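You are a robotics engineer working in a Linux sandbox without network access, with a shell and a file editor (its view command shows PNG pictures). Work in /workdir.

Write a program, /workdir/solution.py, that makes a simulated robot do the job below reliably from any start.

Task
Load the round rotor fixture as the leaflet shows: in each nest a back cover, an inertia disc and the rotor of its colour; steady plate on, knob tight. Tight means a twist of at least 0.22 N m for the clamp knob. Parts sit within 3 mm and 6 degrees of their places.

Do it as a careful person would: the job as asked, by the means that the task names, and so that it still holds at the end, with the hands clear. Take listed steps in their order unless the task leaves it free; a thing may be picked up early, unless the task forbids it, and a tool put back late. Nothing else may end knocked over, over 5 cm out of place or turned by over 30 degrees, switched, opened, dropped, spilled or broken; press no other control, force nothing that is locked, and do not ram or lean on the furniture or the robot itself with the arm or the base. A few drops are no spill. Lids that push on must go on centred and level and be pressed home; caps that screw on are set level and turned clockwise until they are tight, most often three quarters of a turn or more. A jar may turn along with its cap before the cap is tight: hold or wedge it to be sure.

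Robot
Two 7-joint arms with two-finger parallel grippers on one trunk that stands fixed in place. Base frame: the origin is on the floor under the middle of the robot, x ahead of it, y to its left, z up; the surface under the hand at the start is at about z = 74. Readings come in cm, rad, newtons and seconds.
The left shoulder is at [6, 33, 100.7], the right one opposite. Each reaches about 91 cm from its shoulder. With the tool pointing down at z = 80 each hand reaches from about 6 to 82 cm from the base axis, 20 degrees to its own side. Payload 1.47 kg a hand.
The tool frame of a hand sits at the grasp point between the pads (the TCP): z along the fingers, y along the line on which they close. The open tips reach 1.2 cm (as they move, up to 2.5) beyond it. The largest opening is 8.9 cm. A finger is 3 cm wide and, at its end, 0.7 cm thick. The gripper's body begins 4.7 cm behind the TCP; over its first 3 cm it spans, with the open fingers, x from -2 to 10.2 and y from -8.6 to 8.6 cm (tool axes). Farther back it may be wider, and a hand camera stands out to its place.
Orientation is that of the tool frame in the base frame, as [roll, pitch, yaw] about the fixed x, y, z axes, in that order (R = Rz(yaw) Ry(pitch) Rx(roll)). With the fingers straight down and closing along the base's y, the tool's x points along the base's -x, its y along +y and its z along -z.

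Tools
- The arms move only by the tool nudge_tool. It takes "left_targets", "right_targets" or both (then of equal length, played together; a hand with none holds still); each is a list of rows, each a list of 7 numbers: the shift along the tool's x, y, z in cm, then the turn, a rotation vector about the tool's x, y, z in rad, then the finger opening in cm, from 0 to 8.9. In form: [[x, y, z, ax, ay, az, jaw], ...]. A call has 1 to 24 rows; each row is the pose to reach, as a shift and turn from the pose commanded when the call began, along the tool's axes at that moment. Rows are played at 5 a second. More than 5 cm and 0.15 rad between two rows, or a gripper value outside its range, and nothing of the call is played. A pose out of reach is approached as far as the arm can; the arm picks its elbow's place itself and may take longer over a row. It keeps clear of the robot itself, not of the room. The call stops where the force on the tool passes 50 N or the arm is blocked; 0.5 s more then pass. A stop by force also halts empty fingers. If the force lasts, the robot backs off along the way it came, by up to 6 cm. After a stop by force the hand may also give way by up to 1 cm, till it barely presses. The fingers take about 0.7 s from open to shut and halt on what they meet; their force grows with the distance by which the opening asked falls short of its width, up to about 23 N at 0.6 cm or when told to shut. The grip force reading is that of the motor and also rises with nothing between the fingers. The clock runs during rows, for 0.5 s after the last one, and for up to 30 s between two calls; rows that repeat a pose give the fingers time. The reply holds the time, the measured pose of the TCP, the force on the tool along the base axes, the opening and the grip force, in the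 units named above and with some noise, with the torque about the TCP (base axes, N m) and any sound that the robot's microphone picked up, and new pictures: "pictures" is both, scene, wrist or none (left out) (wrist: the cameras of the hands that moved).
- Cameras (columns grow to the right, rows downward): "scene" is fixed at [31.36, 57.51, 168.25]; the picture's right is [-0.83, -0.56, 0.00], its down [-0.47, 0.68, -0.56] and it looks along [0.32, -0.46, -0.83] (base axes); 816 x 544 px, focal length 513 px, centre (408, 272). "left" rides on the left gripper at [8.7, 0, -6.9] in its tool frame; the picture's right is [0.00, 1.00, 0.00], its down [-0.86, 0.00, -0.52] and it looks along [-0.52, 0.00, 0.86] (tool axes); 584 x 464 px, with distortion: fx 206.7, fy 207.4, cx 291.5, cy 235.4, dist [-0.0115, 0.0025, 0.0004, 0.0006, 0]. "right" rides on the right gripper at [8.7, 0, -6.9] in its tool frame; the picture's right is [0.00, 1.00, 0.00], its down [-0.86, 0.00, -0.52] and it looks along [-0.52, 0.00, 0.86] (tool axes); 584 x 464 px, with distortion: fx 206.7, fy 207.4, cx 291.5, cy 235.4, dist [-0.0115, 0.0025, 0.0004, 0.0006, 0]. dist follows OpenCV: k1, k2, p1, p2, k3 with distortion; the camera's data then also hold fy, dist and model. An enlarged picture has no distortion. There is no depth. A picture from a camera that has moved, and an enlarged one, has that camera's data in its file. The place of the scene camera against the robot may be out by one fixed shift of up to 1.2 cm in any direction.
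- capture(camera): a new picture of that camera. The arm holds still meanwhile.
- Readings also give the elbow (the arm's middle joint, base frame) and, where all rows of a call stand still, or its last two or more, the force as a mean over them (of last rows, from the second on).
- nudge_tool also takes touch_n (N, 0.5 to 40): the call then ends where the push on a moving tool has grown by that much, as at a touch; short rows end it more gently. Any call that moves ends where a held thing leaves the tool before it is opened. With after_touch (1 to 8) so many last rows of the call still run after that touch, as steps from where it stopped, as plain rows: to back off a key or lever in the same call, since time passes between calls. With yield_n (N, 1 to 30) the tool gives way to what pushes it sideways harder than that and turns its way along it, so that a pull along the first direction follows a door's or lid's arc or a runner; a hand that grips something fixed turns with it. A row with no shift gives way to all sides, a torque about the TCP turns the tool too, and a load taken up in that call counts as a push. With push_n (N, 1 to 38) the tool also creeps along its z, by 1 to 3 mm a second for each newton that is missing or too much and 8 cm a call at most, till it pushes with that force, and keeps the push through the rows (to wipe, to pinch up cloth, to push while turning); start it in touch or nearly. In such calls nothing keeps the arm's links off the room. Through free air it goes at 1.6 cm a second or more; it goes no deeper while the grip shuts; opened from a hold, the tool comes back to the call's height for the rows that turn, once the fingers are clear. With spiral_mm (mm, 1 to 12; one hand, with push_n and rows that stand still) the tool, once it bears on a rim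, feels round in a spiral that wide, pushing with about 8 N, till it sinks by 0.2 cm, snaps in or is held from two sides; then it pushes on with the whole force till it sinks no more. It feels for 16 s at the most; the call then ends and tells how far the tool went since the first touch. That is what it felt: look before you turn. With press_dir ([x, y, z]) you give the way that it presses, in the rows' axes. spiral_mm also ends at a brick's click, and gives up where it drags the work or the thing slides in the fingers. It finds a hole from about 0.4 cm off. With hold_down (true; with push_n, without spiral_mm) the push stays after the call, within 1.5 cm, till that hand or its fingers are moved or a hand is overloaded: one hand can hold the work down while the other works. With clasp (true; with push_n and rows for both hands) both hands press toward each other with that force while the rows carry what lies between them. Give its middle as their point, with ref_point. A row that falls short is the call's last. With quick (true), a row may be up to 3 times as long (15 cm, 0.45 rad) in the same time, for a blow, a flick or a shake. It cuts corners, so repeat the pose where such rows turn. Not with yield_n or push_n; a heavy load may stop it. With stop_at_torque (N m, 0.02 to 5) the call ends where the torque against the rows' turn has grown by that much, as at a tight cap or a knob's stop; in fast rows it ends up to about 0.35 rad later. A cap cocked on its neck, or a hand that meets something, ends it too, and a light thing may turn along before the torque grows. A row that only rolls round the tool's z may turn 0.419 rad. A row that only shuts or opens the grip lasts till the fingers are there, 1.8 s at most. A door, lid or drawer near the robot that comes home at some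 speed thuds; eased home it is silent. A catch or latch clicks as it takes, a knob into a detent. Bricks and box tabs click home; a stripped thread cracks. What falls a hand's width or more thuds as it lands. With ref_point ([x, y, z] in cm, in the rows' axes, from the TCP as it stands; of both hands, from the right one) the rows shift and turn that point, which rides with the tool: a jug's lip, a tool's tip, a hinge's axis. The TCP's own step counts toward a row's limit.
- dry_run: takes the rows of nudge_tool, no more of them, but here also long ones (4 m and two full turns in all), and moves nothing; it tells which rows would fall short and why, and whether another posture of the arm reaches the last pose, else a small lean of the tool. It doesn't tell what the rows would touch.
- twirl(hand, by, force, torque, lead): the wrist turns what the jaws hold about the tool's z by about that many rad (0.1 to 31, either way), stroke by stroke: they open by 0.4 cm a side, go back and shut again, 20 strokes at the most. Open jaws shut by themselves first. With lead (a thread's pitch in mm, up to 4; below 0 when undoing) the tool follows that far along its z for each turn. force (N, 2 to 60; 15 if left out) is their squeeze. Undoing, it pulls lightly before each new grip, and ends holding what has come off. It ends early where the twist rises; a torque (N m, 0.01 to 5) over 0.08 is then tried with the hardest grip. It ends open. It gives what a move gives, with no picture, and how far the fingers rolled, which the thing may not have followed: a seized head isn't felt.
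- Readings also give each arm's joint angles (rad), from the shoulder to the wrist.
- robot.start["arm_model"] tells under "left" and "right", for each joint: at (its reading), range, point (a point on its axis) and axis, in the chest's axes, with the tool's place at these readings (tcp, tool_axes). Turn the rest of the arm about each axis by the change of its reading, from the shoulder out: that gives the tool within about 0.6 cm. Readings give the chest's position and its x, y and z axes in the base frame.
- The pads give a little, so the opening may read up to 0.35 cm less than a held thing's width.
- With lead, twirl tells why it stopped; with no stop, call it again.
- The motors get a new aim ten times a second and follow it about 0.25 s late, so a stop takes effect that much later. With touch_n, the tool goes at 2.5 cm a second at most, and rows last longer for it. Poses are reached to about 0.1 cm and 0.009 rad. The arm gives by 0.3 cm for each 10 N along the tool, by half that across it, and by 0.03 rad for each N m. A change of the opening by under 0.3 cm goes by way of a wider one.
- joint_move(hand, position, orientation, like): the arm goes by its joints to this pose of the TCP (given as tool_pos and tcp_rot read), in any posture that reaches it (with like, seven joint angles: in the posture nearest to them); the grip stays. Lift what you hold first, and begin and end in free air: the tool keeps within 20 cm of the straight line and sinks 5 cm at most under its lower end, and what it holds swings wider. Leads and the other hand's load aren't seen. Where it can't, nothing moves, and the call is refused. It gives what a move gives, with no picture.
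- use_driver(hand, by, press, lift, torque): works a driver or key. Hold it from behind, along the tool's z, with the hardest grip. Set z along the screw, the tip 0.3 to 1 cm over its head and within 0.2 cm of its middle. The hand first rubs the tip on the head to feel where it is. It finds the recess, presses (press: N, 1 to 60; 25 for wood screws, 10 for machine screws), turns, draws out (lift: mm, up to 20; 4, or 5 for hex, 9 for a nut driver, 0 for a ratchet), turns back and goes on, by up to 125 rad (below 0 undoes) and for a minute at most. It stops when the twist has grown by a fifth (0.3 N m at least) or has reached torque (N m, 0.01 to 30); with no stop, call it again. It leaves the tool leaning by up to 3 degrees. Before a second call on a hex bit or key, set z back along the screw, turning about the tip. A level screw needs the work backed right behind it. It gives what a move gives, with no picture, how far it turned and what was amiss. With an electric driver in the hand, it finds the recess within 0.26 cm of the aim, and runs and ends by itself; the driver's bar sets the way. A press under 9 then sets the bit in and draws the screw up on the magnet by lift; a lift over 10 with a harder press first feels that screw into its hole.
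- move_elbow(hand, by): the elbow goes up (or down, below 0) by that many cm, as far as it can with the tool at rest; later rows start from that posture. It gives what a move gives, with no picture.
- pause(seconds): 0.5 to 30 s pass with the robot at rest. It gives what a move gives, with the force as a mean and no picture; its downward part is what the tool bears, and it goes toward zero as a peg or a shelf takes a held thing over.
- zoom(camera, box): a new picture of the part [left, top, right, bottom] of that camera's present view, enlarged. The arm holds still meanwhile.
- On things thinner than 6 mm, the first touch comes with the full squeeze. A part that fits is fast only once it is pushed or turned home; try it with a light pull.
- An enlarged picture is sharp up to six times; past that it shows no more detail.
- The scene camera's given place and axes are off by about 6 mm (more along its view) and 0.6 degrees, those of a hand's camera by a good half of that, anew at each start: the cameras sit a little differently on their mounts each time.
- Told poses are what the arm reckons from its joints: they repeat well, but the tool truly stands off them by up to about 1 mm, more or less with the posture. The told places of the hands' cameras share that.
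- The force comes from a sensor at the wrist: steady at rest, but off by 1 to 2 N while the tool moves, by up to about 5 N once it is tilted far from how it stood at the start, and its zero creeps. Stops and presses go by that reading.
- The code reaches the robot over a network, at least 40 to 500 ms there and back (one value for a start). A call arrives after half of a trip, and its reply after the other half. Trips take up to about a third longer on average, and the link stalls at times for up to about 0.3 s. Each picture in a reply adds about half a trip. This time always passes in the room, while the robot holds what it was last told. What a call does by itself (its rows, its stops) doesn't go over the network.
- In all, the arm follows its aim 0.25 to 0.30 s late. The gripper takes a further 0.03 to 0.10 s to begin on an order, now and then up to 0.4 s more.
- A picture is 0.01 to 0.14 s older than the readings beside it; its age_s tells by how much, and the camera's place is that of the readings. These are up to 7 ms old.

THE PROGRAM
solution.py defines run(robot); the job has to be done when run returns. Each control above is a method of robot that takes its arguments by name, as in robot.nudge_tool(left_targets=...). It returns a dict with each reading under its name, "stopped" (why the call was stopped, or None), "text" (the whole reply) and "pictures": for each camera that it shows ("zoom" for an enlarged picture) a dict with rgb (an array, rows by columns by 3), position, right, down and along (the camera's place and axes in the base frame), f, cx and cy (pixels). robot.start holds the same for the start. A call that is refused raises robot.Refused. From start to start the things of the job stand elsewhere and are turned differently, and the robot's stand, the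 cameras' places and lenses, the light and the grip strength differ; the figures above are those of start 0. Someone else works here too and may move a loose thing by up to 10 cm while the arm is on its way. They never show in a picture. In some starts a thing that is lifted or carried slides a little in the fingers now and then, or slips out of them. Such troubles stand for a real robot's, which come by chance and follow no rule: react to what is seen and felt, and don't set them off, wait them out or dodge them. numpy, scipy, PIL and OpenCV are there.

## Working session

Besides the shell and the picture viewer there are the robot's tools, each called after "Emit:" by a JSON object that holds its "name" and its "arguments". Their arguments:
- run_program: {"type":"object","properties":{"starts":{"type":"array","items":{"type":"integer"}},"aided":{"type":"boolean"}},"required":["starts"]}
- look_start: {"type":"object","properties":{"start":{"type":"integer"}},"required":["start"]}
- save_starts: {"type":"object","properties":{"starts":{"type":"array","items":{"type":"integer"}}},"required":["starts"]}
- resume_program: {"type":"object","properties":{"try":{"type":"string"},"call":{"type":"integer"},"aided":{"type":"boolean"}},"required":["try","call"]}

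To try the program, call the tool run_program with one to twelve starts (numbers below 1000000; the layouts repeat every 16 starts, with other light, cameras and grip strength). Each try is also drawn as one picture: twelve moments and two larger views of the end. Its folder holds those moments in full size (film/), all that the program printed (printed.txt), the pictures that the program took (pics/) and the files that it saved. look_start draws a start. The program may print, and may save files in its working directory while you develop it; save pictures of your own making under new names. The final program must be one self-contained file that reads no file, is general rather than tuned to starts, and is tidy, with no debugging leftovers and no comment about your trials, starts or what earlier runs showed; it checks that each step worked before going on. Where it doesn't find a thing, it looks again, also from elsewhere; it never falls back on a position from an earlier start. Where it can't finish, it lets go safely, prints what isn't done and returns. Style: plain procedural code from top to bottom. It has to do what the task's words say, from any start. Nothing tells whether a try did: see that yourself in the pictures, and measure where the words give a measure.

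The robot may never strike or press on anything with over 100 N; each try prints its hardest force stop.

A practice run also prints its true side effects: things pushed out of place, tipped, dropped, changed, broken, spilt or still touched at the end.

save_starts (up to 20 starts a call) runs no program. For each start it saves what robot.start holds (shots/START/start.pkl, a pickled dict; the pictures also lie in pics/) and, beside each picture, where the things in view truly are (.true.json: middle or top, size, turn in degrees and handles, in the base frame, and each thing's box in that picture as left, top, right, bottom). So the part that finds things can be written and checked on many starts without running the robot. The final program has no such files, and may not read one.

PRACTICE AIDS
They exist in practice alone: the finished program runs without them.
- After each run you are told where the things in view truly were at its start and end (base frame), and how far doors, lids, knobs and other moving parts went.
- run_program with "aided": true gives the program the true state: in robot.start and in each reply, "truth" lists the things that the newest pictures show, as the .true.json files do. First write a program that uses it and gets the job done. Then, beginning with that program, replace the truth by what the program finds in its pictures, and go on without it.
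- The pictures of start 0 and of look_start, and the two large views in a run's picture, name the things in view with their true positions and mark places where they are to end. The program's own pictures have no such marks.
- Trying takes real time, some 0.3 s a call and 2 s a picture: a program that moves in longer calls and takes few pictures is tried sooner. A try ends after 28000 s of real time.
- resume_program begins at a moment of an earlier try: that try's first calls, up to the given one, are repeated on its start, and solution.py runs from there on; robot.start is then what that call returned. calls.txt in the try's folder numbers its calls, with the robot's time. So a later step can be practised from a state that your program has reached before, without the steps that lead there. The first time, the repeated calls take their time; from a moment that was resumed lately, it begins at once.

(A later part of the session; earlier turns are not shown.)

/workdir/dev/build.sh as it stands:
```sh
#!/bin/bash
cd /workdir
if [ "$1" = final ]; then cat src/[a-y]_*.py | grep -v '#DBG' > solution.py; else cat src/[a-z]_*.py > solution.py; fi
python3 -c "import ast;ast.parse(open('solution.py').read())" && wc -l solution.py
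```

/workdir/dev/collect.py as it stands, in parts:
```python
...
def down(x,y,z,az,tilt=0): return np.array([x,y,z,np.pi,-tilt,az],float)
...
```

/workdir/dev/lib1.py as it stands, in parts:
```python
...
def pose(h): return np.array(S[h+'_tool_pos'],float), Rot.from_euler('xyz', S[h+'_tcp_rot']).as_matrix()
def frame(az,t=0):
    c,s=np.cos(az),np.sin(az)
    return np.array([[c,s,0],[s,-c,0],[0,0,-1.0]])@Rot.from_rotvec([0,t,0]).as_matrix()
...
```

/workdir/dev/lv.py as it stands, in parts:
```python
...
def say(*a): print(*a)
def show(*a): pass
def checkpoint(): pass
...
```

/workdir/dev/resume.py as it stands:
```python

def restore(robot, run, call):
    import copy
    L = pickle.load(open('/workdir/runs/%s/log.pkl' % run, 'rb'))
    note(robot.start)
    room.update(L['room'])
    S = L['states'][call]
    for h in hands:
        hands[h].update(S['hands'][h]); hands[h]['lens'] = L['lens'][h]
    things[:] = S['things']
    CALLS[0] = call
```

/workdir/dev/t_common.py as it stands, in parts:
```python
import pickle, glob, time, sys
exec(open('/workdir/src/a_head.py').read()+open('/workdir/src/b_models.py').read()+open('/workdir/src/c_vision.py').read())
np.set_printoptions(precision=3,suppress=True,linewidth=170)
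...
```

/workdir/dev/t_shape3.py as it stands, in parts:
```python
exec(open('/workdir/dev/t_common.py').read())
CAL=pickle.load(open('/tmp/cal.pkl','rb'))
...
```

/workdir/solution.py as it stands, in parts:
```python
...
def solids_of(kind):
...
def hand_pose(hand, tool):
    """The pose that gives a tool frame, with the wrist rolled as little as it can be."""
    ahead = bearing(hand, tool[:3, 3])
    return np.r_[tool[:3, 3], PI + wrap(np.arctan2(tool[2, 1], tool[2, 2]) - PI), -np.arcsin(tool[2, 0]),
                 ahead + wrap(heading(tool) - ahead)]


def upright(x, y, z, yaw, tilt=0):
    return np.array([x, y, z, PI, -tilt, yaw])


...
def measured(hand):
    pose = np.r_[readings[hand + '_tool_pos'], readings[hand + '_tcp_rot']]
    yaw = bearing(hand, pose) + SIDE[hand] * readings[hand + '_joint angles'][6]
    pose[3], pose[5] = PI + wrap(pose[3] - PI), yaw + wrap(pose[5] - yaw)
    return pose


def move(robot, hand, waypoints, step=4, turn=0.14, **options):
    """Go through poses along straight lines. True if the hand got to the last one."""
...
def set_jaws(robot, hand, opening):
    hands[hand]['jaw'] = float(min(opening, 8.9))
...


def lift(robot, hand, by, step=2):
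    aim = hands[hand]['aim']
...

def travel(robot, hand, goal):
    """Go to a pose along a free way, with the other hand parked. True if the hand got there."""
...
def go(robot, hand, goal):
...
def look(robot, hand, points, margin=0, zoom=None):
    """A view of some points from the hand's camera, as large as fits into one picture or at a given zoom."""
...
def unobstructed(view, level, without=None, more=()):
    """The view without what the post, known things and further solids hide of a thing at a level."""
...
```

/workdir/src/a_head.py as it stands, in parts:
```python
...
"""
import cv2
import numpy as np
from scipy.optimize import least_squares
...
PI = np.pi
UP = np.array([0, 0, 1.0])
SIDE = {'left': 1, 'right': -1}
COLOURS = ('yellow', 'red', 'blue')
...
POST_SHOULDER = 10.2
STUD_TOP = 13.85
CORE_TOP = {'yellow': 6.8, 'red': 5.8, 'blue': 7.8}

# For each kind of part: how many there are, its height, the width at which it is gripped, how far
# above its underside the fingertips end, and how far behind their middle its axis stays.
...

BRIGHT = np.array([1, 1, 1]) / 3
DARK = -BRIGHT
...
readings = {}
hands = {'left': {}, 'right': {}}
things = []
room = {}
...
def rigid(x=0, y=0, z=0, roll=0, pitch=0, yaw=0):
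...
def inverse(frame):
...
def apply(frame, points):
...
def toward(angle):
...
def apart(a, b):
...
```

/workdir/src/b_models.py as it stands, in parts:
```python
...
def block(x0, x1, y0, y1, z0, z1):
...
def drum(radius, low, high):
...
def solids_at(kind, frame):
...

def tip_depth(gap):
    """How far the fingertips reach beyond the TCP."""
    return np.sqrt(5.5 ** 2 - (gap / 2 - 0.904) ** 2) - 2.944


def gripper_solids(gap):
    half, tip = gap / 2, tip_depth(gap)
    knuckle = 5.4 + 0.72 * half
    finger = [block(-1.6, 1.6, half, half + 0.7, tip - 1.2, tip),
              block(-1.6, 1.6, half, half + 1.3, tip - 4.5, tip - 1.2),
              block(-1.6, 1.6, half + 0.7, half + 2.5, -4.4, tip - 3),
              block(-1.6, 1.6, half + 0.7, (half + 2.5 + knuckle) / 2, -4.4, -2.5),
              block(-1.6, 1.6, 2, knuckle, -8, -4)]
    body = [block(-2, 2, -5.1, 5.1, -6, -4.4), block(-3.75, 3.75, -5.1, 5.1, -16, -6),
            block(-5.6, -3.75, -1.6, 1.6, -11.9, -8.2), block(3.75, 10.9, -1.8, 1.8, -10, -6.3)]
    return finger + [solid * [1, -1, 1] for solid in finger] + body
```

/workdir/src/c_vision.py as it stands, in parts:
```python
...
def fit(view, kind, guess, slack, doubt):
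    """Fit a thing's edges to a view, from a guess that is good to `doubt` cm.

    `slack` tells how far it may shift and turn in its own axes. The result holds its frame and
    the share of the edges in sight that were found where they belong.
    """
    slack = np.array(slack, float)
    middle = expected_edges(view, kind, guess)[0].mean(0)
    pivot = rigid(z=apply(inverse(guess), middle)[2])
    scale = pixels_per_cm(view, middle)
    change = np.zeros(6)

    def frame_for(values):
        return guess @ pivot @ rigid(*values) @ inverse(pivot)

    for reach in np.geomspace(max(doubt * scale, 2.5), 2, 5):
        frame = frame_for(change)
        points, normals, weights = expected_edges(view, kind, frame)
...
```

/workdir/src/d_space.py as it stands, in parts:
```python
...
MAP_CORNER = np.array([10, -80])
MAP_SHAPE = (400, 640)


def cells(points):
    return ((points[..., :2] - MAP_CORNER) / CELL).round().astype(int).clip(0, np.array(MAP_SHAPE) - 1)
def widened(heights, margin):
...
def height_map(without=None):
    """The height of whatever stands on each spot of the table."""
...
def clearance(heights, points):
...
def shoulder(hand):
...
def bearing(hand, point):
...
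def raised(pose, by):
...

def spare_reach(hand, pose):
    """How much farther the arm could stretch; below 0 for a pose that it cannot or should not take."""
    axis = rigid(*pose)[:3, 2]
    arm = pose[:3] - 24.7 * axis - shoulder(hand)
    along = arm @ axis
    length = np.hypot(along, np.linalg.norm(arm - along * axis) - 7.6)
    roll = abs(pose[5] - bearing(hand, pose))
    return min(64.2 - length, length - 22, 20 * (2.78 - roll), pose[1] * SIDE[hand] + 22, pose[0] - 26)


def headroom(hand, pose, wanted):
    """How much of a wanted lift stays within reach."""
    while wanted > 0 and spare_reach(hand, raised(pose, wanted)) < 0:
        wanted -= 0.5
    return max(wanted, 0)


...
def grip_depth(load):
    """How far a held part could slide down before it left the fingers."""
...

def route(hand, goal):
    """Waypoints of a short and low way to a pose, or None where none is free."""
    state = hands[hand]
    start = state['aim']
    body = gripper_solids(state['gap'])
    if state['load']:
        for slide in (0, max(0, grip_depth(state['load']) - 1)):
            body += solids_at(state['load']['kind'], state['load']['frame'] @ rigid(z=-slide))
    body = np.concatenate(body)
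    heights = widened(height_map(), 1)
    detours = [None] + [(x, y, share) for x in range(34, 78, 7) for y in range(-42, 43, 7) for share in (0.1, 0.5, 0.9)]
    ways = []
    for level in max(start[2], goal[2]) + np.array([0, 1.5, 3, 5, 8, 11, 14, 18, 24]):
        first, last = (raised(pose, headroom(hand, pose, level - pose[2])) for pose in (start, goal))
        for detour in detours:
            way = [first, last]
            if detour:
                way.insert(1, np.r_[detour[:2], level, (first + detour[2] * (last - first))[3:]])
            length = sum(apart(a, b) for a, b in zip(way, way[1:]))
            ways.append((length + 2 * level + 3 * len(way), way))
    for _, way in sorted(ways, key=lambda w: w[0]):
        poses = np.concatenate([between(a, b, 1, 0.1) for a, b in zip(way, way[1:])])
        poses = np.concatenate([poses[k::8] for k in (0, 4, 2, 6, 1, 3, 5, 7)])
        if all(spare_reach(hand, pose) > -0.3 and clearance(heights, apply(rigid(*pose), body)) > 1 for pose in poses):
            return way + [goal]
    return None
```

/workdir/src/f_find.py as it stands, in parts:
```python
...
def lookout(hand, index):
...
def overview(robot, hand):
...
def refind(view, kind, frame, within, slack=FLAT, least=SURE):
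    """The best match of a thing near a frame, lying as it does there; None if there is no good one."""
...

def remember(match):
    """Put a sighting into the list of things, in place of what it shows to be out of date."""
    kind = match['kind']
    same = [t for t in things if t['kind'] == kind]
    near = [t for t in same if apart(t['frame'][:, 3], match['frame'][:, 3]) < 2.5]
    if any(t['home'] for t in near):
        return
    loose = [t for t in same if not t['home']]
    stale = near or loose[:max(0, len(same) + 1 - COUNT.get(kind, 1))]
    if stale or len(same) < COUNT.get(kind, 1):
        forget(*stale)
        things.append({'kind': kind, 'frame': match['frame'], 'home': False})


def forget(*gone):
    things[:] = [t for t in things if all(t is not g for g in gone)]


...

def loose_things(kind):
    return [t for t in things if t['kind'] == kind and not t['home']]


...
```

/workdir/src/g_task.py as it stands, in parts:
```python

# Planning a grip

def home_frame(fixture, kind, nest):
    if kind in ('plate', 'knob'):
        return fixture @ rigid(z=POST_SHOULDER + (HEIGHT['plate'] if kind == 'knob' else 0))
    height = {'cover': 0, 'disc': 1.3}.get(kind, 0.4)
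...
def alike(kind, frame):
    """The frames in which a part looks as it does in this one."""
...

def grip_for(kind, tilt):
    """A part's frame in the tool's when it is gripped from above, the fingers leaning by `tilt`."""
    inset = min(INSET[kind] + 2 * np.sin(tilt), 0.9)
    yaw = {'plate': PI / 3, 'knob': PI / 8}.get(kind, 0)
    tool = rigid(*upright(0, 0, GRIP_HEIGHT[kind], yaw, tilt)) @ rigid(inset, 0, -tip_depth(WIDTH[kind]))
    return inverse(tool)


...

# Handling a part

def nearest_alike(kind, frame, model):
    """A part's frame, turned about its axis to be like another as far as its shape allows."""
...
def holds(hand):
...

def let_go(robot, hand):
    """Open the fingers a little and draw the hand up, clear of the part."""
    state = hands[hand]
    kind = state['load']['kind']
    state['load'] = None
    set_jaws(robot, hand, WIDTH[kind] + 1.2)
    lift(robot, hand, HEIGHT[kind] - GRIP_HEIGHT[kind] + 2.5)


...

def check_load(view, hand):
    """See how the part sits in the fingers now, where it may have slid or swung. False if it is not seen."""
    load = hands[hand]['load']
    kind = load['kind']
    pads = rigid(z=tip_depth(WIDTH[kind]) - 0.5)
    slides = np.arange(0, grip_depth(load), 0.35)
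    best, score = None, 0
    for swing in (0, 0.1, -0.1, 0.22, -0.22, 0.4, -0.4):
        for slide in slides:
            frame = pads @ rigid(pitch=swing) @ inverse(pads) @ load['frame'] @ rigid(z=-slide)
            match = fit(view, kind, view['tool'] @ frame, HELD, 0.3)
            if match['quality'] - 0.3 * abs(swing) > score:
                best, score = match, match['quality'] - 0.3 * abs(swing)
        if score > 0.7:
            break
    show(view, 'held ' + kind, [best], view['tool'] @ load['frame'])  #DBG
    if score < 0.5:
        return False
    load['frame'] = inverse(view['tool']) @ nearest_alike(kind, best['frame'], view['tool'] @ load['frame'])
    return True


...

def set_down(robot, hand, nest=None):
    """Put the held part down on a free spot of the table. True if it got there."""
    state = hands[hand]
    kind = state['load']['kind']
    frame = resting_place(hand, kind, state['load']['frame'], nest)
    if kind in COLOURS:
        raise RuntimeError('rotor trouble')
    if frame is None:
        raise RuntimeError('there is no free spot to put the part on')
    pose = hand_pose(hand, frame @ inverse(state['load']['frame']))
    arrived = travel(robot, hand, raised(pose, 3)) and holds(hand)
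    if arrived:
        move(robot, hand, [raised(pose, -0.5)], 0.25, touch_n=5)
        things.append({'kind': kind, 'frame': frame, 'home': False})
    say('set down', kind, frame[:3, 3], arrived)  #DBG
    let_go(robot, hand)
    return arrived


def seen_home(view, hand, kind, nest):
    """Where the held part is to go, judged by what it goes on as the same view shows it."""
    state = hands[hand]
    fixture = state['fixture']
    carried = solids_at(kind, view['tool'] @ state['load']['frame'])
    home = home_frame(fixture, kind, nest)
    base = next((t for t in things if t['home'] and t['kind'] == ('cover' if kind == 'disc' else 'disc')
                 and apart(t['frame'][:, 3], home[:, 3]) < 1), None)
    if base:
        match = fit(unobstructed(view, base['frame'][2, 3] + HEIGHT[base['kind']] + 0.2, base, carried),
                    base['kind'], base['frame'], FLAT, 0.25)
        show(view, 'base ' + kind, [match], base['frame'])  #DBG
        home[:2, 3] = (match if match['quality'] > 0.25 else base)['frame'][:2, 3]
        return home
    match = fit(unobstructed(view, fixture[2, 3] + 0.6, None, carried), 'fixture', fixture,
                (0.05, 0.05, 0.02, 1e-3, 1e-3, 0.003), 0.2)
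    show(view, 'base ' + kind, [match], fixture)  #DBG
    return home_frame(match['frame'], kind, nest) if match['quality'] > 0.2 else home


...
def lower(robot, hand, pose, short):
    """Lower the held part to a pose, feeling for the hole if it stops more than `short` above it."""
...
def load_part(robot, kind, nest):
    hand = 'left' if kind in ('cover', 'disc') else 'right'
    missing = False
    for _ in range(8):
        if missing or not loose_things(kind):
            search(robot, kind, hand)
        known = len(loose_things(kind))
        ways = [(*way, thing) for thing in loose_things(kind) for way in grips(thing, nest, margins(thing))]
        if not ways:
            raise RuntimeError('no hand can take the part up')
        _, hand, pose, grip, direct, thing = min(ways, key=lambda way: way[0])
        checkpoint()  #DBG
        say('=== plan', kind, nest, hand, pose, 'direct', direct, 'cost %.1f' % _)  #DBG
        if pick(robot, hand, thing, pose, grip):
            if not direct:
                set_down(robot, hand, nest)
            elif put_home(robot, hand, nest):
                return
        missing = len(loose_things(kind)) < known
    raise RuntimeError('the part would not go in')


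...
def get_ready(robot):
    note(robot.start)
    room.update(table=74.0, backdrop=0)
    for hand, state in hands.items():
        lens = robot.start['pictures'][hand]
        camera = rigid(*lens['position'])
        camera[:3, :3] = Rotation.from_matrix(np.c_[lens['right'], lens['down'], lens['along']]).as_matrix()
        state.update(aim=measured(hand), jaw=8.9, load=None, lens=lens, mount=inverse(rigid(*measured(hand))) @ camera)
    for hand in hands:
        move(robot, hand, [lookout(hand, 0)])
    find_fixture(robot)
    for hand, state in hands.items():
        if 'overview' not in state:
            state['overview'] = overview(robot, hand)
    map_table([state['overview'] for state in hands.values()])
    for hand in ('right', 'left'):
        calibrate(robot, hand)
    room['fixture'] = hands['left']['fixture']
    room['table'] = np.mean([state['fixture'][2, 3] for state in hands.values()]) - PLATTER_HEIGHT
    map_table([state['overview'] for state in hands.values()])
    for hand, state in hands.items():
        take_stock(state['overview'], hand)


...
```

```bash
cd /workdir; cp -r src dev/src_019; python3 - <<'E'
def sub(p,a,b,n=1):
    s=open(p).read(); assert s.count(a)>=1,(p,a); 
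    if n==1: assert s.count(a)==1,(p,a,s.count(a))
    open(p,'w').write(s.replace(a,b))
def between(p,a,b,new):
    s=open(p).read(); i=s.index(a); j=s.index(b,i) if b else len(s)
    open(p,'w').write(s[:i]+new+s[j:])

between('src/a_head.py',"# For each kind of part","BRIGHT =",'''# For each kind of part: how many there are, its height, how high its axis is when it lies on its side,
# the width at which it is gripped, how far above its underside the fingertips end, how far behind
# their middle its axis stays, and by how much the hand is turned against it.
PARTS = {'cover': (3, 1.8, 2.85, 5.7, 0.62, 0.45, 0),
         'disc': (3, 1.4, 2.1, 4.2, 0.55, 0.45, 0),
         'plate': (1, 2.2, None, 3.3, 0.95, 0, PI / 3),
         'knob': (1, 2.4, 1.75, 3.5, 0.5, 0, PI / 8),
         **{colour: (1, 12.5, 1.42, 1.2, 8.3, 0, 0) for colour in COLOURS}}
COUNT, HEIGHT, RADIUS, WIDTH, GRIP_HEIGHT, INSET, TURN = (
    {kind: row[k] for kind, row in PARTS.items()} for k in range(7))

''')
sub('src/b_models.py',"""    body = [block(-2, 2, -5.1, 5.1, -6, -4.4), block(-3.75, 3.75, -5.1, 5.1, -16, -6),
""","""    body = [block(-2, 2, -5.1, 5.1, -6, -4.4), block(-3.75, 3.75, -5.1, 5.1, -16, -6), drum(5.5, -30, -16)[::3],
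""")
sub('src/b_models.py','''def tip_depth(gap):''','''def rests(kind):
    """A part's frames when it lies about the origin of a level surface: upright, on its side, upside down."""
    if kind == 'plate':
        return [rigid()]
    middle = rigid(z=-HEIGHT[kind] / 2, yaw=-TURN[kind])
    on_side = rigid(z=RADIUS[kind], pitch=PI / 2) @ middle
    return [on_side] if kind in COLOURS else [rigid(), on_side, rigid(z=HEIGHT[kind] / 2, pitch=PI) @ middle]


def middle_of(kind, frame):
    return apply(frame, HEIGHT.get(kind, 0) / 2 * UP)


def tip_depth(gap):''')

# fit in base axes
sub('src/c_vision.py',"`slack` tells how far it may shift and turn in its own axes.","`slack` tells how far it may shift and turn in the base axes.")
sub('src/c_vision.py',"    pivot = rigid(z=apply(inverse(guess), middle)[2])\n","    pivot = rigid(*apply(guess, apply(inverse(guess), middle) * UP))\n")
sub('src/c_vision.py',"        return guess @ pivot @ rigid(*values) @ inverse(pivot)","        return pivot @ rigid(*values) @ inverse(pivot) @ guess")

between('src/d_space.py',"def spare_reach(","def headroom(",'''def wrist(hand, pose):
    """The middle of the wrist, which stands off the tool's axis on the side of the shoulder."""
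    axis = rigid(*pose)[:3, 2]
    flange = pose[:3] - 24.7 * axis
    aside = shoulder(hand) - flange
    aside -= (aside @ axis) * axis
    return flange + 7.6 * aside / np.linalg.norm(aside)


def spare_reach(hand, pose):
    """How much farther the arm could stretch; below 0 for a pose that it cannot or should not take."""
    joint = wrist(hand, pose)
    length = np.linalg.norm(joint - shoulder(hand))
    lean = np.arccos(-np.cos(pose[3]) * np.cos(pose[4]))
    roll = abs(pose[5] - bearing(hand, joint))
    return min(64.2 - length, length - 22, 20 * (2.78 - 0.2 * lean - roll), 100 * (STEEPEST - lean),
               pose[1] * SIDE[hand] + 22, pose[0] - 26, joint[1] * SIDE[hand] + 20, joint[0] - 14)


def arm_points(hand, pose, body):
    """Points that ride with the tool, together with the underside of the wrist, in the base frame."""
    return np.r_[apply(rigid(*pose), body), wrist(hand, pose) + WRIST]


''')
sub('src/d_space.py',"MAP_SHAPE = (400, 640)\n","MAP_SHAPE = (400, 640)\nSTEEPEST = 1.0\nWRIST = np.r_[drum(6.5, -4, -4), drum(3.5, -7, -7)]\n")
between('src/d_space.py',"def route(",None,'''def route(hand, goal):
    """Waypoints of a short way to a pose, or None where none is free.

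    A load is carried low, and round other things rather than over them.
    """
    state = hands[hand]
    start, load = state['aim'], state['load']
    body = gripper_solids(state['gap'])
    if load:
        for slide in (0, max(0, grip_depth(load) - 1)):
            body += solids_at(load['kind'], load['frame'] @ rigid(z=-slide))
    body = np.concatenate(body)
    heights = widened(height_map(), 1)
    crowded = (widened(heights, 2.5) > room['table'] + 0.5) * bool(load)
    halfway = tuple((start + goal)[:2] / 2)
    choices = []
    for via in [halfway] + [(x, y) for x in range(34, 78, 6) for y in range(-42, 43, 6)]:
        there, onward = (apart(end, via) * (1 + 2 * crowded[tuple(cells(np.linspace(end[:2], via, 15)).T)].mean())
                         for end in (start, goal))
        for level in max(start[2], goal[2]) + np.array([0, 1.5, 3, 5, 8, 11, 14, 18, 24]):
            for low in [level] + [start[2] + up for up in (0, 2.5) if load and start[2] + up < level - 4]:
                cost = there + onward + 3 * (via != halfway) + 2 * level
                cost += bool(load) * (there * (low - start[2]) + onward * (level - start[2])) / 8
                choices += [(cost + abs(share - 0.5), via, low, level, share) for share in (0.1, 0.5, 0.9)]
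    for _, via, low, level, share in sorted(choices):
        turned = (start + share * (goal - start))[3:]
        way = [raised(start, headroom(hand, start, low - start[2]))]
        way += [np.r_[via, height, turned] for height in sorted({low, level})]
        way += [raised(goal, headroom(hand, goal, level - goal[2]))]
        poses = np.concatenate([between(a, b, 1, 0.1) for a, b in zip(way, way[1:])])
        poses = np.concatenate([poses[k::8] for k in (0, 4, 2, 6, 1, 3, 5, 7)])
        if all(spare_reach(hand, pose) > -0.3 and clearance(heights, arm_points(hand, pose, body)) > 1 for pose in poses):
            return way + [goal]
    return None
''')
E
grep -h "seen" runs/019*/trace.txt runs/016*/trace.txt | awk '{k=$4; q=$NF; print k, q}' | sort | awk '{a[$1]=a[$1]" "$2} END{for(k in a){n=split(a[k],v," "); printf "%s n=%d:",k,n; for(i=1;i<=12&&i<=n;i++) printf " %s",v[i]; print " median",v[int(n/2)]}}'; grep -h "pick " runs/019*/trace.txt | grep " q " | awk '{print $4,$6}' | sort | awk '{a[$1]=a[$1]" "$2} END{for(k in a){n=split(a[k],v," "); printf "pick %s n=%d:",k,n; for(i=1;i<=6&&i<=n;i++) printf " %s",v[i]; print " median",v[int(n/2)]}}'; grep -h "placed " runs/019*/trace.txt | grep " q " | awk '{print $4,$6}' | sort | awk '{a[$1]=a[$1]" "$2} END{for(k in a){n=split(a[k],v," "); printf "placed %s n=%d:",k,n; for(i=1;i<=6&&i<=n;i++) printf " %s",v[i]; print " median",v[int(n/2)]}}'; grep -h "held " runs/019*/trace.txt | grep " q " | awk '{print $4,$6}' | sort | awk '{a[$1]=a[$1]" "$2} END{for(k in a){n=split(a[k],v," "); printf "held %s n=%d:",k,n; for(i=1;i<=6&&i<=n;i++) printf " %s",v[i]; print " median",v[int(n/2)]}}'
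```

```text
red n=26: 0.68 0.70 0.70 0.71 0.74 0.76 0.76 0.77 0.77 0.77 0.77 0.77 median 0.79
yellow n=25: 0.67 0.71 0.74 0.78 0.79 0.79 0.79 0.79 0.80 0.80 0.80 0.82 median 0.82
plate n=31: 0.71 0.74 0.78 0.79 0.81 0.81 0.81 0.82 0.83 0.83 0.84 0.84 median 0.87
knob n=31: 0.55 0.55 0.55 0.57 0.59 0.63 0.66 0.79 0.79 0.80 0.80 0.84 median 0.92
holder n=61: 0.56 0.58 0.63 0.63 0.63 0.63 0.63 0.63 0.63 0.63 0.63 0.63 median 0.83
disc n=101: 0.69 0.70 0.70 0.70 0.71 0.75 0.76 0.77 0.78 0.78 0.80 0.80 median 0.89
cover n=81: 0.57 0.65 0.67 0.68 0.70 0.71 0.71 0.72 0.74 0.78 0.78 0.82 median 0.95
blue n=25: 0.59 0.73 0.73 0.73 0.74 0.74 0.77 0.79 0.79 0.80 0.80 0.82 median 0.82
pick red n=9: 0.89 0.92 0.94 0.95 0.97 0.97 median 0.95
pick yellow n=9: 0.91 0.92 0.94 0.94 0.95 0.95 median 0.94
pick plate n=9: 0.62 0.64 0.71 0.72 0.72 0.73 median 0.72
pick knob n=9: 0.93 0.93 0.96 0.96 0.98 0.98 median 0.96
pick disc n=29: 0.62 0.67 1.00 1.00 1.00 1.00 median 1.00
pick cover n=33: 0.86 0.88 0.89 0.90 0.91 0.91 median 0.91
pick blue n=9: 0.92 0.92 0.94 0.94 0.95 0.95 median 0.94
placed red n=9: 0.94 0.95 0.97 0.97 1.00 1.00 median 0.97
placed yellow n=9: 0.97 0.98 0.98 0.98 0.98 0.98 median 0.98
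placed plate n=9: 0.54 0.56 0.58 0.58 0.60 0.60 median 0.58
placed knob n=9: 0.66 0.66 0.70 0.72 0.72 0.73 median 0.72
placed disc n=27: 0.77 0.82 0.85 0.85 0.86 0.86 median 0.89
placed cover n=29: 0.41 0.64 0.64 0.64 0.64 0.64 median 0.70
placed blue n=9: 0.92 0.97 0.98 0.98 0.98 1.00 median 0.98
held red n=9: 0.95 0.95 0.95 0.96 0.96 0.98 median 0.96
held yellow n=9: 0.88 0.91 0.91 0.96 0.96 0.97 median 0.96
held plate n=9: 0.68 0.71 0.72 0.72 0.73 0.73 median 0.72
held knob n=9: 1.00 1.00 1.00 1.00 1.00 1.00 median 1.00
held disc n=28: 0.79 0.81 0.84 0.84 0.86 0.87 median 0.91
held cover n=31: 0.72 0.72 0.72 0.73 0.73 0.73 median 0.75
held blue n=9: 0.71 0.73 0.76 0.78 0.86 0.91 median 0.78
```

```bash
cd /workdir; cat > dev/ed.py <<'E'
def sub(p,a,b):
    p='/workdir/src/'+p; s=open(p).read(); assert s.count(a)==1,(p,a,s.count(a))
    open(p,'w').write(s.replace(a,b))
def span(p,a,b,new):
    p='/workdir/src/'+p; s=open(p).read(); i=s.index(a); j=s.index(b,i) if b else len(s)
    open(p,'w').write(s[:i]+new+s[j:])
E
python3 - <<'E'
import sys; sys.path.insert(0,'/workdir/dev')
from ed import *
sub('a_head.py',"(1, 12.5, 1.42, 1.2, 8.3, 0, 0)","(1, 12.5, 1.42, 1.2, max(7.3, CORE_TOP[colour] + 0.5), 0, 0)")
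span('g_task.py',"def grip_for(","# Handling a part",'''def top_grips(kind):
    """Grips from a part's top, straight or leaning, deep or shallow: (drawback, its frame in the tool's)."""
    grips = []
    for tilt, shallow in product((0, 0.18, 0.36), (0, 0.35)):
        inset = min(INSET[kind] + 2 * np.sin(tilt), 0.9)
        tips = rigid(*upright(0, 0, GRIP_HEIGHT[kind] + shallow, TURN[kind], tilt))
        grips.append((8 * tilt + 12 * shallow, inverse(tips @ rigid(inset, 0, -tip_depth(WIDTH[kind])))))
    return grips


def side_grips(kind):
    """Grips from the side or from below, for a part that has fallen over, as deep as the table allows."""
    grips = []
    low = GRIP_HEIGHT[kind] if kind in COLOURS else 0.2
    tilts = (0.6, 0.78, 0.96, PI / 2, PI - 0.96, PI - 0.78, PI - 0.6, PI) if RADIUS[kind] else ()
    for tilt, way, shallow in product(tilts, (1, -1), (0.3, 0.8)):
        tool = rigid(*upright(0, 0, 0, 0, way * tilt))
        tips = apply(tool, [[x, 0, tip_depth(WIDTH[kind])] for x in (-1.6, 1.6)])
        x = way * (RADIUS[kind] - shallow - (way * tips[:, 0]).max())
        z = low - tips[:, 2].min() if tilt <= PI / 2 else HEIGHT[kind] - low - tips[:, 2].max()
        grips.append((3 * shallow + abs(tilt - 0.9), inverse(rigid(yaw=TURN[kind]) @ rigid(x, 0, z) @ tool)))
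    return grips


def best_pose(hand, kind, frames, grip, heights, rise):
    """Of the hand's poses that hold a part in one of some frames, the easiest: (cost, pose, frame)."""
    body = np.concatenate(gripper_solids(WIDTH[kind] + 1.2))
    best = (np.inf, None, None)
    for frame in frames:
        pose = hand_pose(hand, frame @ inverse(grip))
        spare = min(spare_reach(hand, pose), spare_reach(hand, raised(pose, rise)))
        if spare > 0:
            tight, roomy = (clearance(h, arm_points(hand, pose, body)) for h in heights)
            cost = 0.3 * (pose[5] - bearing(hand, pose)) ** 2 + 4 * abs(pose[3] - PI)
            cost += 2 * (roomy < 0) + max(0, 3 - spare) / 2
            cost += 5 * sum(np.linalg.norm((pose - bad) * [1, 1, 1, 5, 5, 5]) < 2 for bad in room['bad poses'])
            if tight > -0.15 and cost < best[0]:
                best = (cost, pose, frame)
    return best


def margins(without=None):
    heights = height_map(without)
    return widened(heights, 0.25), widened(heights, 1.25)


def approach(kind):
    """How far above its place a part is lined up."""
    return {'cover': 1.8, 'disc': 1.8, 'plate': STUD_TOP - POST_SHOULDER + 1.3, 'knob': 3.2}.get(kind, 6.8)


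def ways_to_lay(kind, grip):
    """How a part can be laid on the table from a grip, as near to upright as that allows:
    the number of further regrips that it will need, and its frames."""
    body = np.concatenate(gripper_solids(WIDTH[kind] + 1.2))
    for regrips, rest in enumerate(rests(kind)):
        frames = [frame for frame in (rest, rest @ rigid(yaw=PI))
                  if -(frame @ inverse(grip))[2, 2] > np.cos(STEEPEST)
                  and apply(frame @ inverse(grip), body)[:, 2].min() > -0.1]
        if frames:
            return regrips, frames
    return np.inf, []


def ways_to_take(thing, nest, heights):
    """Each way to take a part up: (cost, hand, its pose, grip, whether the part can go straight home)."""
    kind = thing['kind']
    ways = []
    for grips in (top_grips, side_grips):
        for hand, (drawback, grip) in product(hands, grips(kind)):
            cost, pose, _ = best_pose(hand, kind, alike(kind, thing['frame']), grip, heights, 6)
            if pose is None:
                continue
            homes = alike(kind, home_frame(hands[hand]['fixture'], kind, nest))
            onward = best_pose(hand, kind, homes, grip, heights, approach(kind) + 0.5)[0]
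            direct = onward < np.inf and (kind != 'knob' or grip[2, 2] < -0.999)
            cost += drawback - 0.05 * pose[1] * SIDE[hand]
            cost += onward if direct else REGRIP * (1 + ways_to_lay(kind, grip)[0])
            if cost < np.inf:
                ways.append((cost, hand, pose, grip, direct))
        if ways:
            break
    return ways


def resting_place(hand, nest):
    """A free spot for the held part, if possible one from which it gets on well toward a given nest.

    A rotor that is held from its top can only go back to where it stood.
    """
    load = hands[hand]['load']
    kind = load['kind']
    regrips, layings = ways_to_lay(kind, load['frame'])
    heights = margins()
    taken = widened(np.where(room['top'], height_map(), 200).astype(np.float32), 3)
    outline = np.concatenate(solids_of(kind))
    spots = sorted(product(range(34, 70, 4), range(-48, 49, 4)),
                   key=lambda spot: apart(spot, hands[hand]['aim']) + apart(spot, room['fixture'][:, 3]) / 2)
    free = []
    for spot in spots:
        frames = [rigid(*spot, room['table'], yaw=k * PI / 6) @ laying for k in range(12) for laying in layings]
        frames = [frame for frame in frames if clearance(taken, apply(frame, outline)) > -0.3]
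        cost, _, frame = best_pose(hand, kind, frames, load['frame'], heights, approach(kind) + 1.5)
        if cost < 1.5:
            free.append(frame)
            if nest is None or any(way[0] < REGRIP * (regrips + 0.5)
                                   for way in ways_to_take({'kind': kind, 'frame': frame}, nest, heights)):
                return frame
    return free[0] if free else load['origin']


''')
sub('g_task.py',"# Planning a grip\n","# Planning a grip\n\nREGRIP = 20\n\n")
sub('a_head.py','import cv2\n','from itertools import product\n\nimport cv2\n')
sub('g_task.py',"room.update(table=74.0, backdrop=0)","room.update({'table': 74.0, 'backdrop': 0, 'bad poses': []})")
span('g_task.py',"def let_go(","def check_load(",'''def finger_depth(kind, frame, pose):
    """How far the fingertips are below a part's highest point."""
    tips = apply(rigid(*pose), [[x, 0, tip_depth(WIDTH[kind])] for x in (-1, 1)])
    return np.concatenate(solids_at(kind, frame))[:, 2].max() - tips[:, 2].min()


def let_go(robot, hand):
    """Open the fingers a little and draw the hand up, clear of the part."""
    state = hands[hand]
    load, state['load'] = state['load'], None
    set_jaws(robot, hand, WIDTH[load['kind']] + 1.2)
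    lift(robot, hand, finger_depth(load['kind'], rigid(*state['aim']) @ load['frame'], state['aim']) + 2.5)


def pick(robot, hand, thing, pose, grip):
    """Take a part up. False if it is not where it was seen or does not come along."""
    kind = thing['kind']
    state = hands[hand]
    above = finger_depth(kind, thing['frame'], pose) + 2.5
    set_jaws(robot, hand, WIDTH[kind] + 1.6)
    if not travel(robot, hand, raised(pose, headroom(hand, pose, above + 1))):
        room['bad poses'].append(pose)
        return False
    frame = examine(robot, hand, thing)
    if frame is None:
        return False
    planned, pose = pose, hand_pose(hand, nearest_alike(kind, frame, rigid(*pose) @ grip) @ inverse(grip))
    if np.linalg.norm((pose - planned) * [1, 1, 1, 5, 5, 1]) > 0.8:
        return False
    forget(thing)
    if move(robot, hand, [raised(pose, above - 1.5)]) and move(robot, hand, [pose], 0.5, touch_n=6):
        tool = rigid(*measured(hand))
        held = inverse(tool) @ nearest_alike(kind, frame, tool @ grip)
        held[1, 3] = 0
        state['load'] = {'kind': kind, 'frame': held, 'origin': tool @ held}
        set_jaws(robot, hand, 0)
        say('gripped', kind, hand, 'gap', state['gap'], 'err', (measured(hand) - pose)[:3], readings[hand + '_ft_force'])  #DBG
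        if holds(hand):
            if lift(robot, hand, 4.5 if kind in COLOURS else 3, 1) and holds(hand):
                return True
            let_go(robot, hand)
            return False
        let_go(robot, hand)
    else:
        lift(robot, hand, above)
    room['bad poses'].append(pose)
    return False


''')
span('g_task.py',"def set_down(","def seen_home(",'''def set_down(robot, hand, nest=None):
    """Put the held part down on a free spot, or straight down if no way leads there, and let it go."""
    state = hands[hand]
    load = state['load']
    kind = load['kind']
    pose = hand_pose(hand, resting_place(hand, nest) @ inverse(load['frame']))
    if not travel(robot, hand, raised(pose, approach(kind) + 1.5)):
        pose = np.r_[state['aim'][:2], pose[2], state['aim'][3:]]
    if holds(hand) and lower(robot, hand, pose, 1.2):
        remember(kind, rigid(*measured(hand)) @ load['frame'], 1)
    say('set down', kind, pose, holds(hand))  #DBG
    let_go(robot, hand)


''')
sub('g_task.py',"for way in grips(thing, nest, margins(thing))]","for way in ways_to_take(thing, nest, margins(thing))]")
span('f_find.py',"def remember(","def forget(",'''def remember(kind, frame, quality, home=False):
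    """Put a sighting into the list of things, in place of an earlier one of the same thing."""
    same = [t for t in things if t['kind'] == kind
            and apart(middle_of(kind, t['frame']), middle_of(kind, frame)) < (1 if t['home'] else 1.5)]
    if not any(t['home'] for t in same):
        forget(*same)
        things.append({'kind': kind, 'frame': frame, 'quality': quality, 'home': home})


''')
sub('f_find.py',"            remember(match)\n","            remember(kind, match['frame'], match['quality'])\n")
sub('f_find.py',"def loose_things(kind):",'''def examine(robot, hand, thing):
    """Look at a loose part from close by. Gives its frame, or None and forgets it if it is not there."""
    kind, frame = thing['kind'], thing['frame']
    points = np.concatenate(solids_at(kind, frame))
    view = unobstructed(look(robot, hand, points, 1.2), points[:, 2].max(), thing)
    match = refind(view, kind, frame, 1)
    show(view, 'pick ' + kind, [match], frame)  #DBG
    if not match:
        return forget(thing)
    thing.update(frame=match['frame'], quality=match['quality'])
    return match['frame']


def loose_things(kind):''')
E
cat > dev/lay.py <<'E'

def blind_examine(robot, hand, thing):
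    look(robot, hand, np.concatenate(solids_at(thing['kind'], thing['frame'])), 1.2)['log']['shows'].append(('blind', thing['kind'], thing['frame'], thing['frame'], 0))
    return thing['frame']
def lay(robot, thing, stage, hand, yaws=None):
    """dev: turn a part one step away from upright and leave it on the table"""
    global examine, ways_to_lay
    kind = thing['kind']; keep = examine, ways_to_lay
    if thing['frame'][2, 2] < 0.9: examine = blind_examine
    body = np.concatenate(gripper_solids(WIDTH[kind] + 1.2))
    def lays(kind, grip):
        rest = rests(kind)[stage]
        return 0, [f for f in (rest, rest @ rigid(yaw=PI)) if -(f @ inverse(grip))[2, 2] > np.cos(STEEPEST) and apply(f @ inverse(grip), body)[:, 2].min() > -0.1]
    ways_to_lay = lays
    H = margins(thing)
    ways = [(d + c, p, g) for d, g in side_grips(kind) if lays(kind, g)[1] for c, p, _ in [best_pose(hand, kind, alike(kind, thing['frame']), g, H, 6)] if p is not None]
    _, pose, grip = min(ways, key=lambda w: w[0])
    say('=== lay', kind, stage, pose)
    ok = pick(robot, hand, thing, pose, grip)
    if ok: set_down(robot, hand)
    examine, ways_to_lay = keep
    return things[-1] if ok else None
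def photo(robot, hand, thing, rolls=((0.3, 0.3), (1.8, 0), (-1.3, 0))):
    c = middle_of(thing['kind'], thing['frame'])
    set_jaws(robot, hand, 8.9)
    for roll, tilt in rolls:
        yaw = bearing(hand, c) + roll * SIDE[hand]
        if travel(robot, hand, upright(*(c + (-2 - 14 * tilt) * toward(yaw) + 9 * UP), yaw, tilt)):
            blind_examine(robot, hand, thing)
E
cat > /tmp/e.py <<'E'
def plain_run(robot):
    restore(robot, '016_start4', CP)
    room['bad poses'] = []
    for t in things: t['quality'] = 1
    far = lambda kind, k: sorted(loose_things(kind), key=lambda t: (t['frame'][2, 2] < 0.9, t['frame'][0, 3]))[k]
    for kind, hand, stages in (('cover', 'left', (1, 2)), ('disc', 'left', (1, 2)), ('knob', 'right', (1, 2)), ('yellow', 'right', (0,)), ('red', 'right', (0,))):
        t = far(kind, 0)
        for stage in stages:
            t = t and lay(robot, t, stage, hand)
            if t:
                photo(robot, hand, t)
                if stage == 1 or kind == 'red':
                    travel(robot, hand, lookout(hand, 0)); overview(robot, hand)
    for hand in hands:
        travel(robot, hand, lookout(hand, 0)); overview(robot, hand)
    checkpoint()
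E
grep -m1 checkpoint runs/016_start4/trace.txt; dev/build.sh; CP=$(grep -m1 checkpoint runs/016_start4/trace.txt | awk '{print $3}'); cat dev/resume.py dev/lay.py /tmp/e.py | sed "s/CP/$CP/" >> solution.py
cat > /tmp/k.py <<'E'
__name__='x'
exec(open('/workdir/dev/lv.py').read())
L=load('016_start4'); room.update(L['room']); room['bad poses']=[]
S=L['states'][min(L['states'])]
for h in hands: hands[h].update(S['hands'][h])
things[:]=S['things']
for kind in ('cover','disc','knob','yellow','plate'):
    t=loose_things(kind)[0]
    for rest in rests(kind):
      for yaw in (0,1.5,3,4.5):
        t0=time.time()
        u={'kind':kind,'frame':rigid(45,-33 if kind=='yellow' else 30,room['table'],yaw=yaw)@rest}
        ways=ways_to_take(u,0,margins())
        w=min(ways,key=lambda w:w[0]) if ways else None
        print(kind,'%.0f'%rest[2,2],yaw,len(ways),w and ('%.1f'%w[0],w[1],w[2],w[4],'theta %.2f'%np.arccos(-w[3][2,2])),'%.1fs'%(time.time()-t0))
        if rest[2,2]>.9: break
E
python3 /tmp/k.py
```

```text
78 checkpoint 40
1311 solution.py
cover 1 0 6 ('0.6', 'left', array([45.45 , 30.   , 76.937,  3.142, -0.   ,  0.   ]), True, 'theta 0.00') 0.1s
cover 0 0 5 ('19.5', 'left', array([46.873, 30.   , 77.137,  3.142,  0.611, -0.   ]), False, 'theta 0.96') 0.1s
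cover 0 1.5 21 ('20.1', 'left', array([45.132, 31.868, 77.137,  3.142,  0.611,  1.5  ]), False, 'theta 0.96') 0.1s
cover 0 3 5 ('40.1', 'left', array([44.109, 30.127, 76.617,  3.142, -0.   , -0.142]), False, 'theta 1.57') 0.1s
cover 0 4.5 21 ('20.4', 'left', array([44.605, 28.169, 77.137,  3.142,  0.611, -1.783]), False, 'theta 0.96') 0.1s
cover -1 0 12 ('41.0', 'left', array([45.013, 30.   , 77.036,  3.142,  0.6  , -0.   ]), False, 'theta 2.54') 0.1s
cover -1 1.5 12 ('41.0', 'left', array([45.013, 29.999, 77.036,  3.142,  0.6  , -0.071]), False, 'theta 2.54') 0.1s
cover -1 3 12 ('41.0', 'left', array([45.013, 29.998, 77.036,  3.142,  0.6  , -0.142]), False, 'theta 2.54') 0.1s
cover -1 4.5 12 ('41.0', 'left', array([45.013, 29.997, 77.036,  3.142,  0.6  , -0.212]), False, 'theta 2.54') 0.1s
disc 1 0 6 ('0.5', 'left', array([45.45 , 30.   , 77.091,  3.142, -0.   ,  0.   ]), True, 'theta 0.00') 0.1s
disc 0 0 5 ('0.0', 'left', array([47.201, 30.   , 77.32 ,  3.142,  0.611, -0.   ]), True, 'theta 0.96') 0.3s
disc 0 1.5 22 ('0.6', 'left', array([45.156, 32.196, 77.32 ,  3.142,  0.611,  1.5  ]), True, 'theta 0.96') 0.3s
disc 0 3 5 ('40.1', 'left', array([43.911, 30.155, 76.841,  3.142, -0.   , -0.142]), False, 'theta 1.57') 0.2s
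disc 0 4.5 21 ('0.9', 'left', array([44.536, 27.848, 77.32 ,  3.142,  0.611, -1.783]), True, 'theta 0.96') 0.3s
disc -1 0 14 ('41.0', 'left', array([44.448, 30.956, 77.018,  3.142, -0.96 , -1.047]), False, 'theta 2.18') 0.3s
disc -1 1.5 14 ('41.0', 'left', array([44.517, 30.992, 77.018,  3.142, -0.96 , -1.118]), False, 'theta 2.18') 0.3s
disc -1 3 14 ('41.0', 'left', array([44.319, 29.132, 77.018,  3.142, -0.96 ,  0.906]), False, 'theta 2.18') 0.3s
disc -1 4.5 14 ('41.0', 'left', array([45.888, 30.044, 77.221,  3.142,  0.6  ,  0.049]), False, 'theta 2.54') 0.3s
knob 1 0 6 ('-1.5', 'left', array([45.   , 30.   , 77.107,  3.142, -0.   , -0.393]), np.True_, 'theta 0.00') 0.1s
knob 0 0 6 ('19.5', 'left', array([46.739, 30.   , 77.374,  3.142,  0.611,  0.   ]), np.False_, 'theta 0.96') 0.1s
knob 0 1.5 22 ('20.1', 'left', array([45.123, 31.735, 77.374,  3.142,  0.611,  1.5  ]), np.False_, 'theta 0.96') 0.2s
knob 0 3 6 ('40.1', 'left', array([44.406, 30.085, 76.907,  3.142, -0.   , -0.142]), False, 'theta 1.57') 0.1s
knob 0 4.5 22 ('20.3', 'left', array([44.6  , 28.147, 77.306,  3.142, -0.791,  1.358]), np.False_, 'theta 0.78') 0.2s
knob -1 0 14 ('41.0', 'left', array([46.277, 30.   , 77.276,  3.142,  0.6  ,  0.   ]), False, 'theta 2.54') 0.2s
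knob -1 1.5 14 ('41.0', 'left', array([46.274, 29.91 , 77.276,  3.142,  0.6  , -0.071]), False, 'theta 2.54') 0.2s
knob -1 3 14 ('41.1', 'left', array([46.264, 29.82 , 77.276,  3.142,  0.6  , -0.142]), False, 'theta 2.54') 0.2s
knob -1 4.5 14 ('41.1', 'left', array([46.248, 29.731, 77.276,  3.142,  0.6  , -0.212]), False, 'theta 2.54') 0.2s
yellow 0 0 8 ('-0.3', 'right', array([ 48.822, -33.   ,  77.421,   3.142,   0.611,   0.   ]), True, 'theta 0.96') 0.3s
yellow 0 1.5 24 ('1.8', 'right', array([ 45.27 , -29.188,  77.921,   3.142,   0.611,   1.5  ]), True, 'theta 0.96') 0.3s
yellow 0 3 8 ('19.9', 'right', array([ 42.377, -32.626,  76.964,   3.142,  -0.   ,  -0.142]), False, 'theta 1.57') 0.3s
yellow 0 4.5 24 ('0.3', 'right', array([ 44.194, -36.736,  77.421,   3.142,   0.611,  -1.783]), True, 'theta 0.96') 0.3s
plate 1 0 6 ('-1.1', 'left', array([45.   , 30.   , 77.572,  3.142, -0.   , -1.047]), True, 'theta 0.00') 0.0s
```

Emit:
{"name": "resume_program", "arguments": {"try": "016_start4", "call": 40, "aided": true}}

```text
start 4: the program ran to its end; ended at 556 s after 237 calls; force stops 0; side effects: none; picture: runs/020_start4/film.png
truly, at the start (base frame, cm): small back cover middle [52.2, 18.3, 74.9], turned -62.0 degrees; small inertia disc middle [64.2, 17.7, 74.7], turned -61.0 degrees; red banded short rotor middle [70.2, -34.1, 80.8], turned -88.0 degrees; small back cover middle [68.3, 27.1, 74.9], turned -148.0 degrees; small inertia disc middle [71.9, 18.1, 74.7], turned -59.0 degrees; yellow banded short rotor middle [69.7, -22.1, 80.8], turned -88.0 degrees; small back cover middle [51.7, 43.1, 74.9], turned 128.0 degrees; small inertia disc middle [54.4, 32.9, 74.7], turned -17.0 degrees; blue banded short rotor middle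 [70.0, -28.1, 80.8], turned -88.0 degrees; steady plate middle [34.4, -25.7, 75.1], turned 127.0 degrees; clamp knob middle [54.2, -42.6, 75.2], turned 173.0 degrees
truly, at the end (base frame, cm): small back cover middle [52.2, 18.3, 74.9], turned -62.0 degrees; small inertia disc middle [64.2, 17.7, 74.7], turned -61.0 degrees; red banded short rotor middle [62.0, -36.0, 75.4], turned -149.0 degrees; small back cover middle [68.3, 27.1, 74.9], turned -148.0 degrees; small inertia disc middle [71.9, 18.1, 74.7], turned -59.0 degrees; yellow banded short rotor middle [58.7, -19.8, 75.4], turned 178.0 degrees; small back cover middle [50.1, 39.9, 74.9], turned -150.0 degrees; small inertia disc middle [53.9, 32.0, 74.7], turned 160.0 degrees; blue banded short rotor middle [70.0, -28.1, 80.8], turned -88.0 degrees; steady plate middle [34.4, -25.7, 75.1], turned 127.0 degrees; clamp knob middle [53.9, -40.0, 75.7], turned -121.0 degrees
38 views; 0 plans; 0 presses; 0 stops; 0 not found
```

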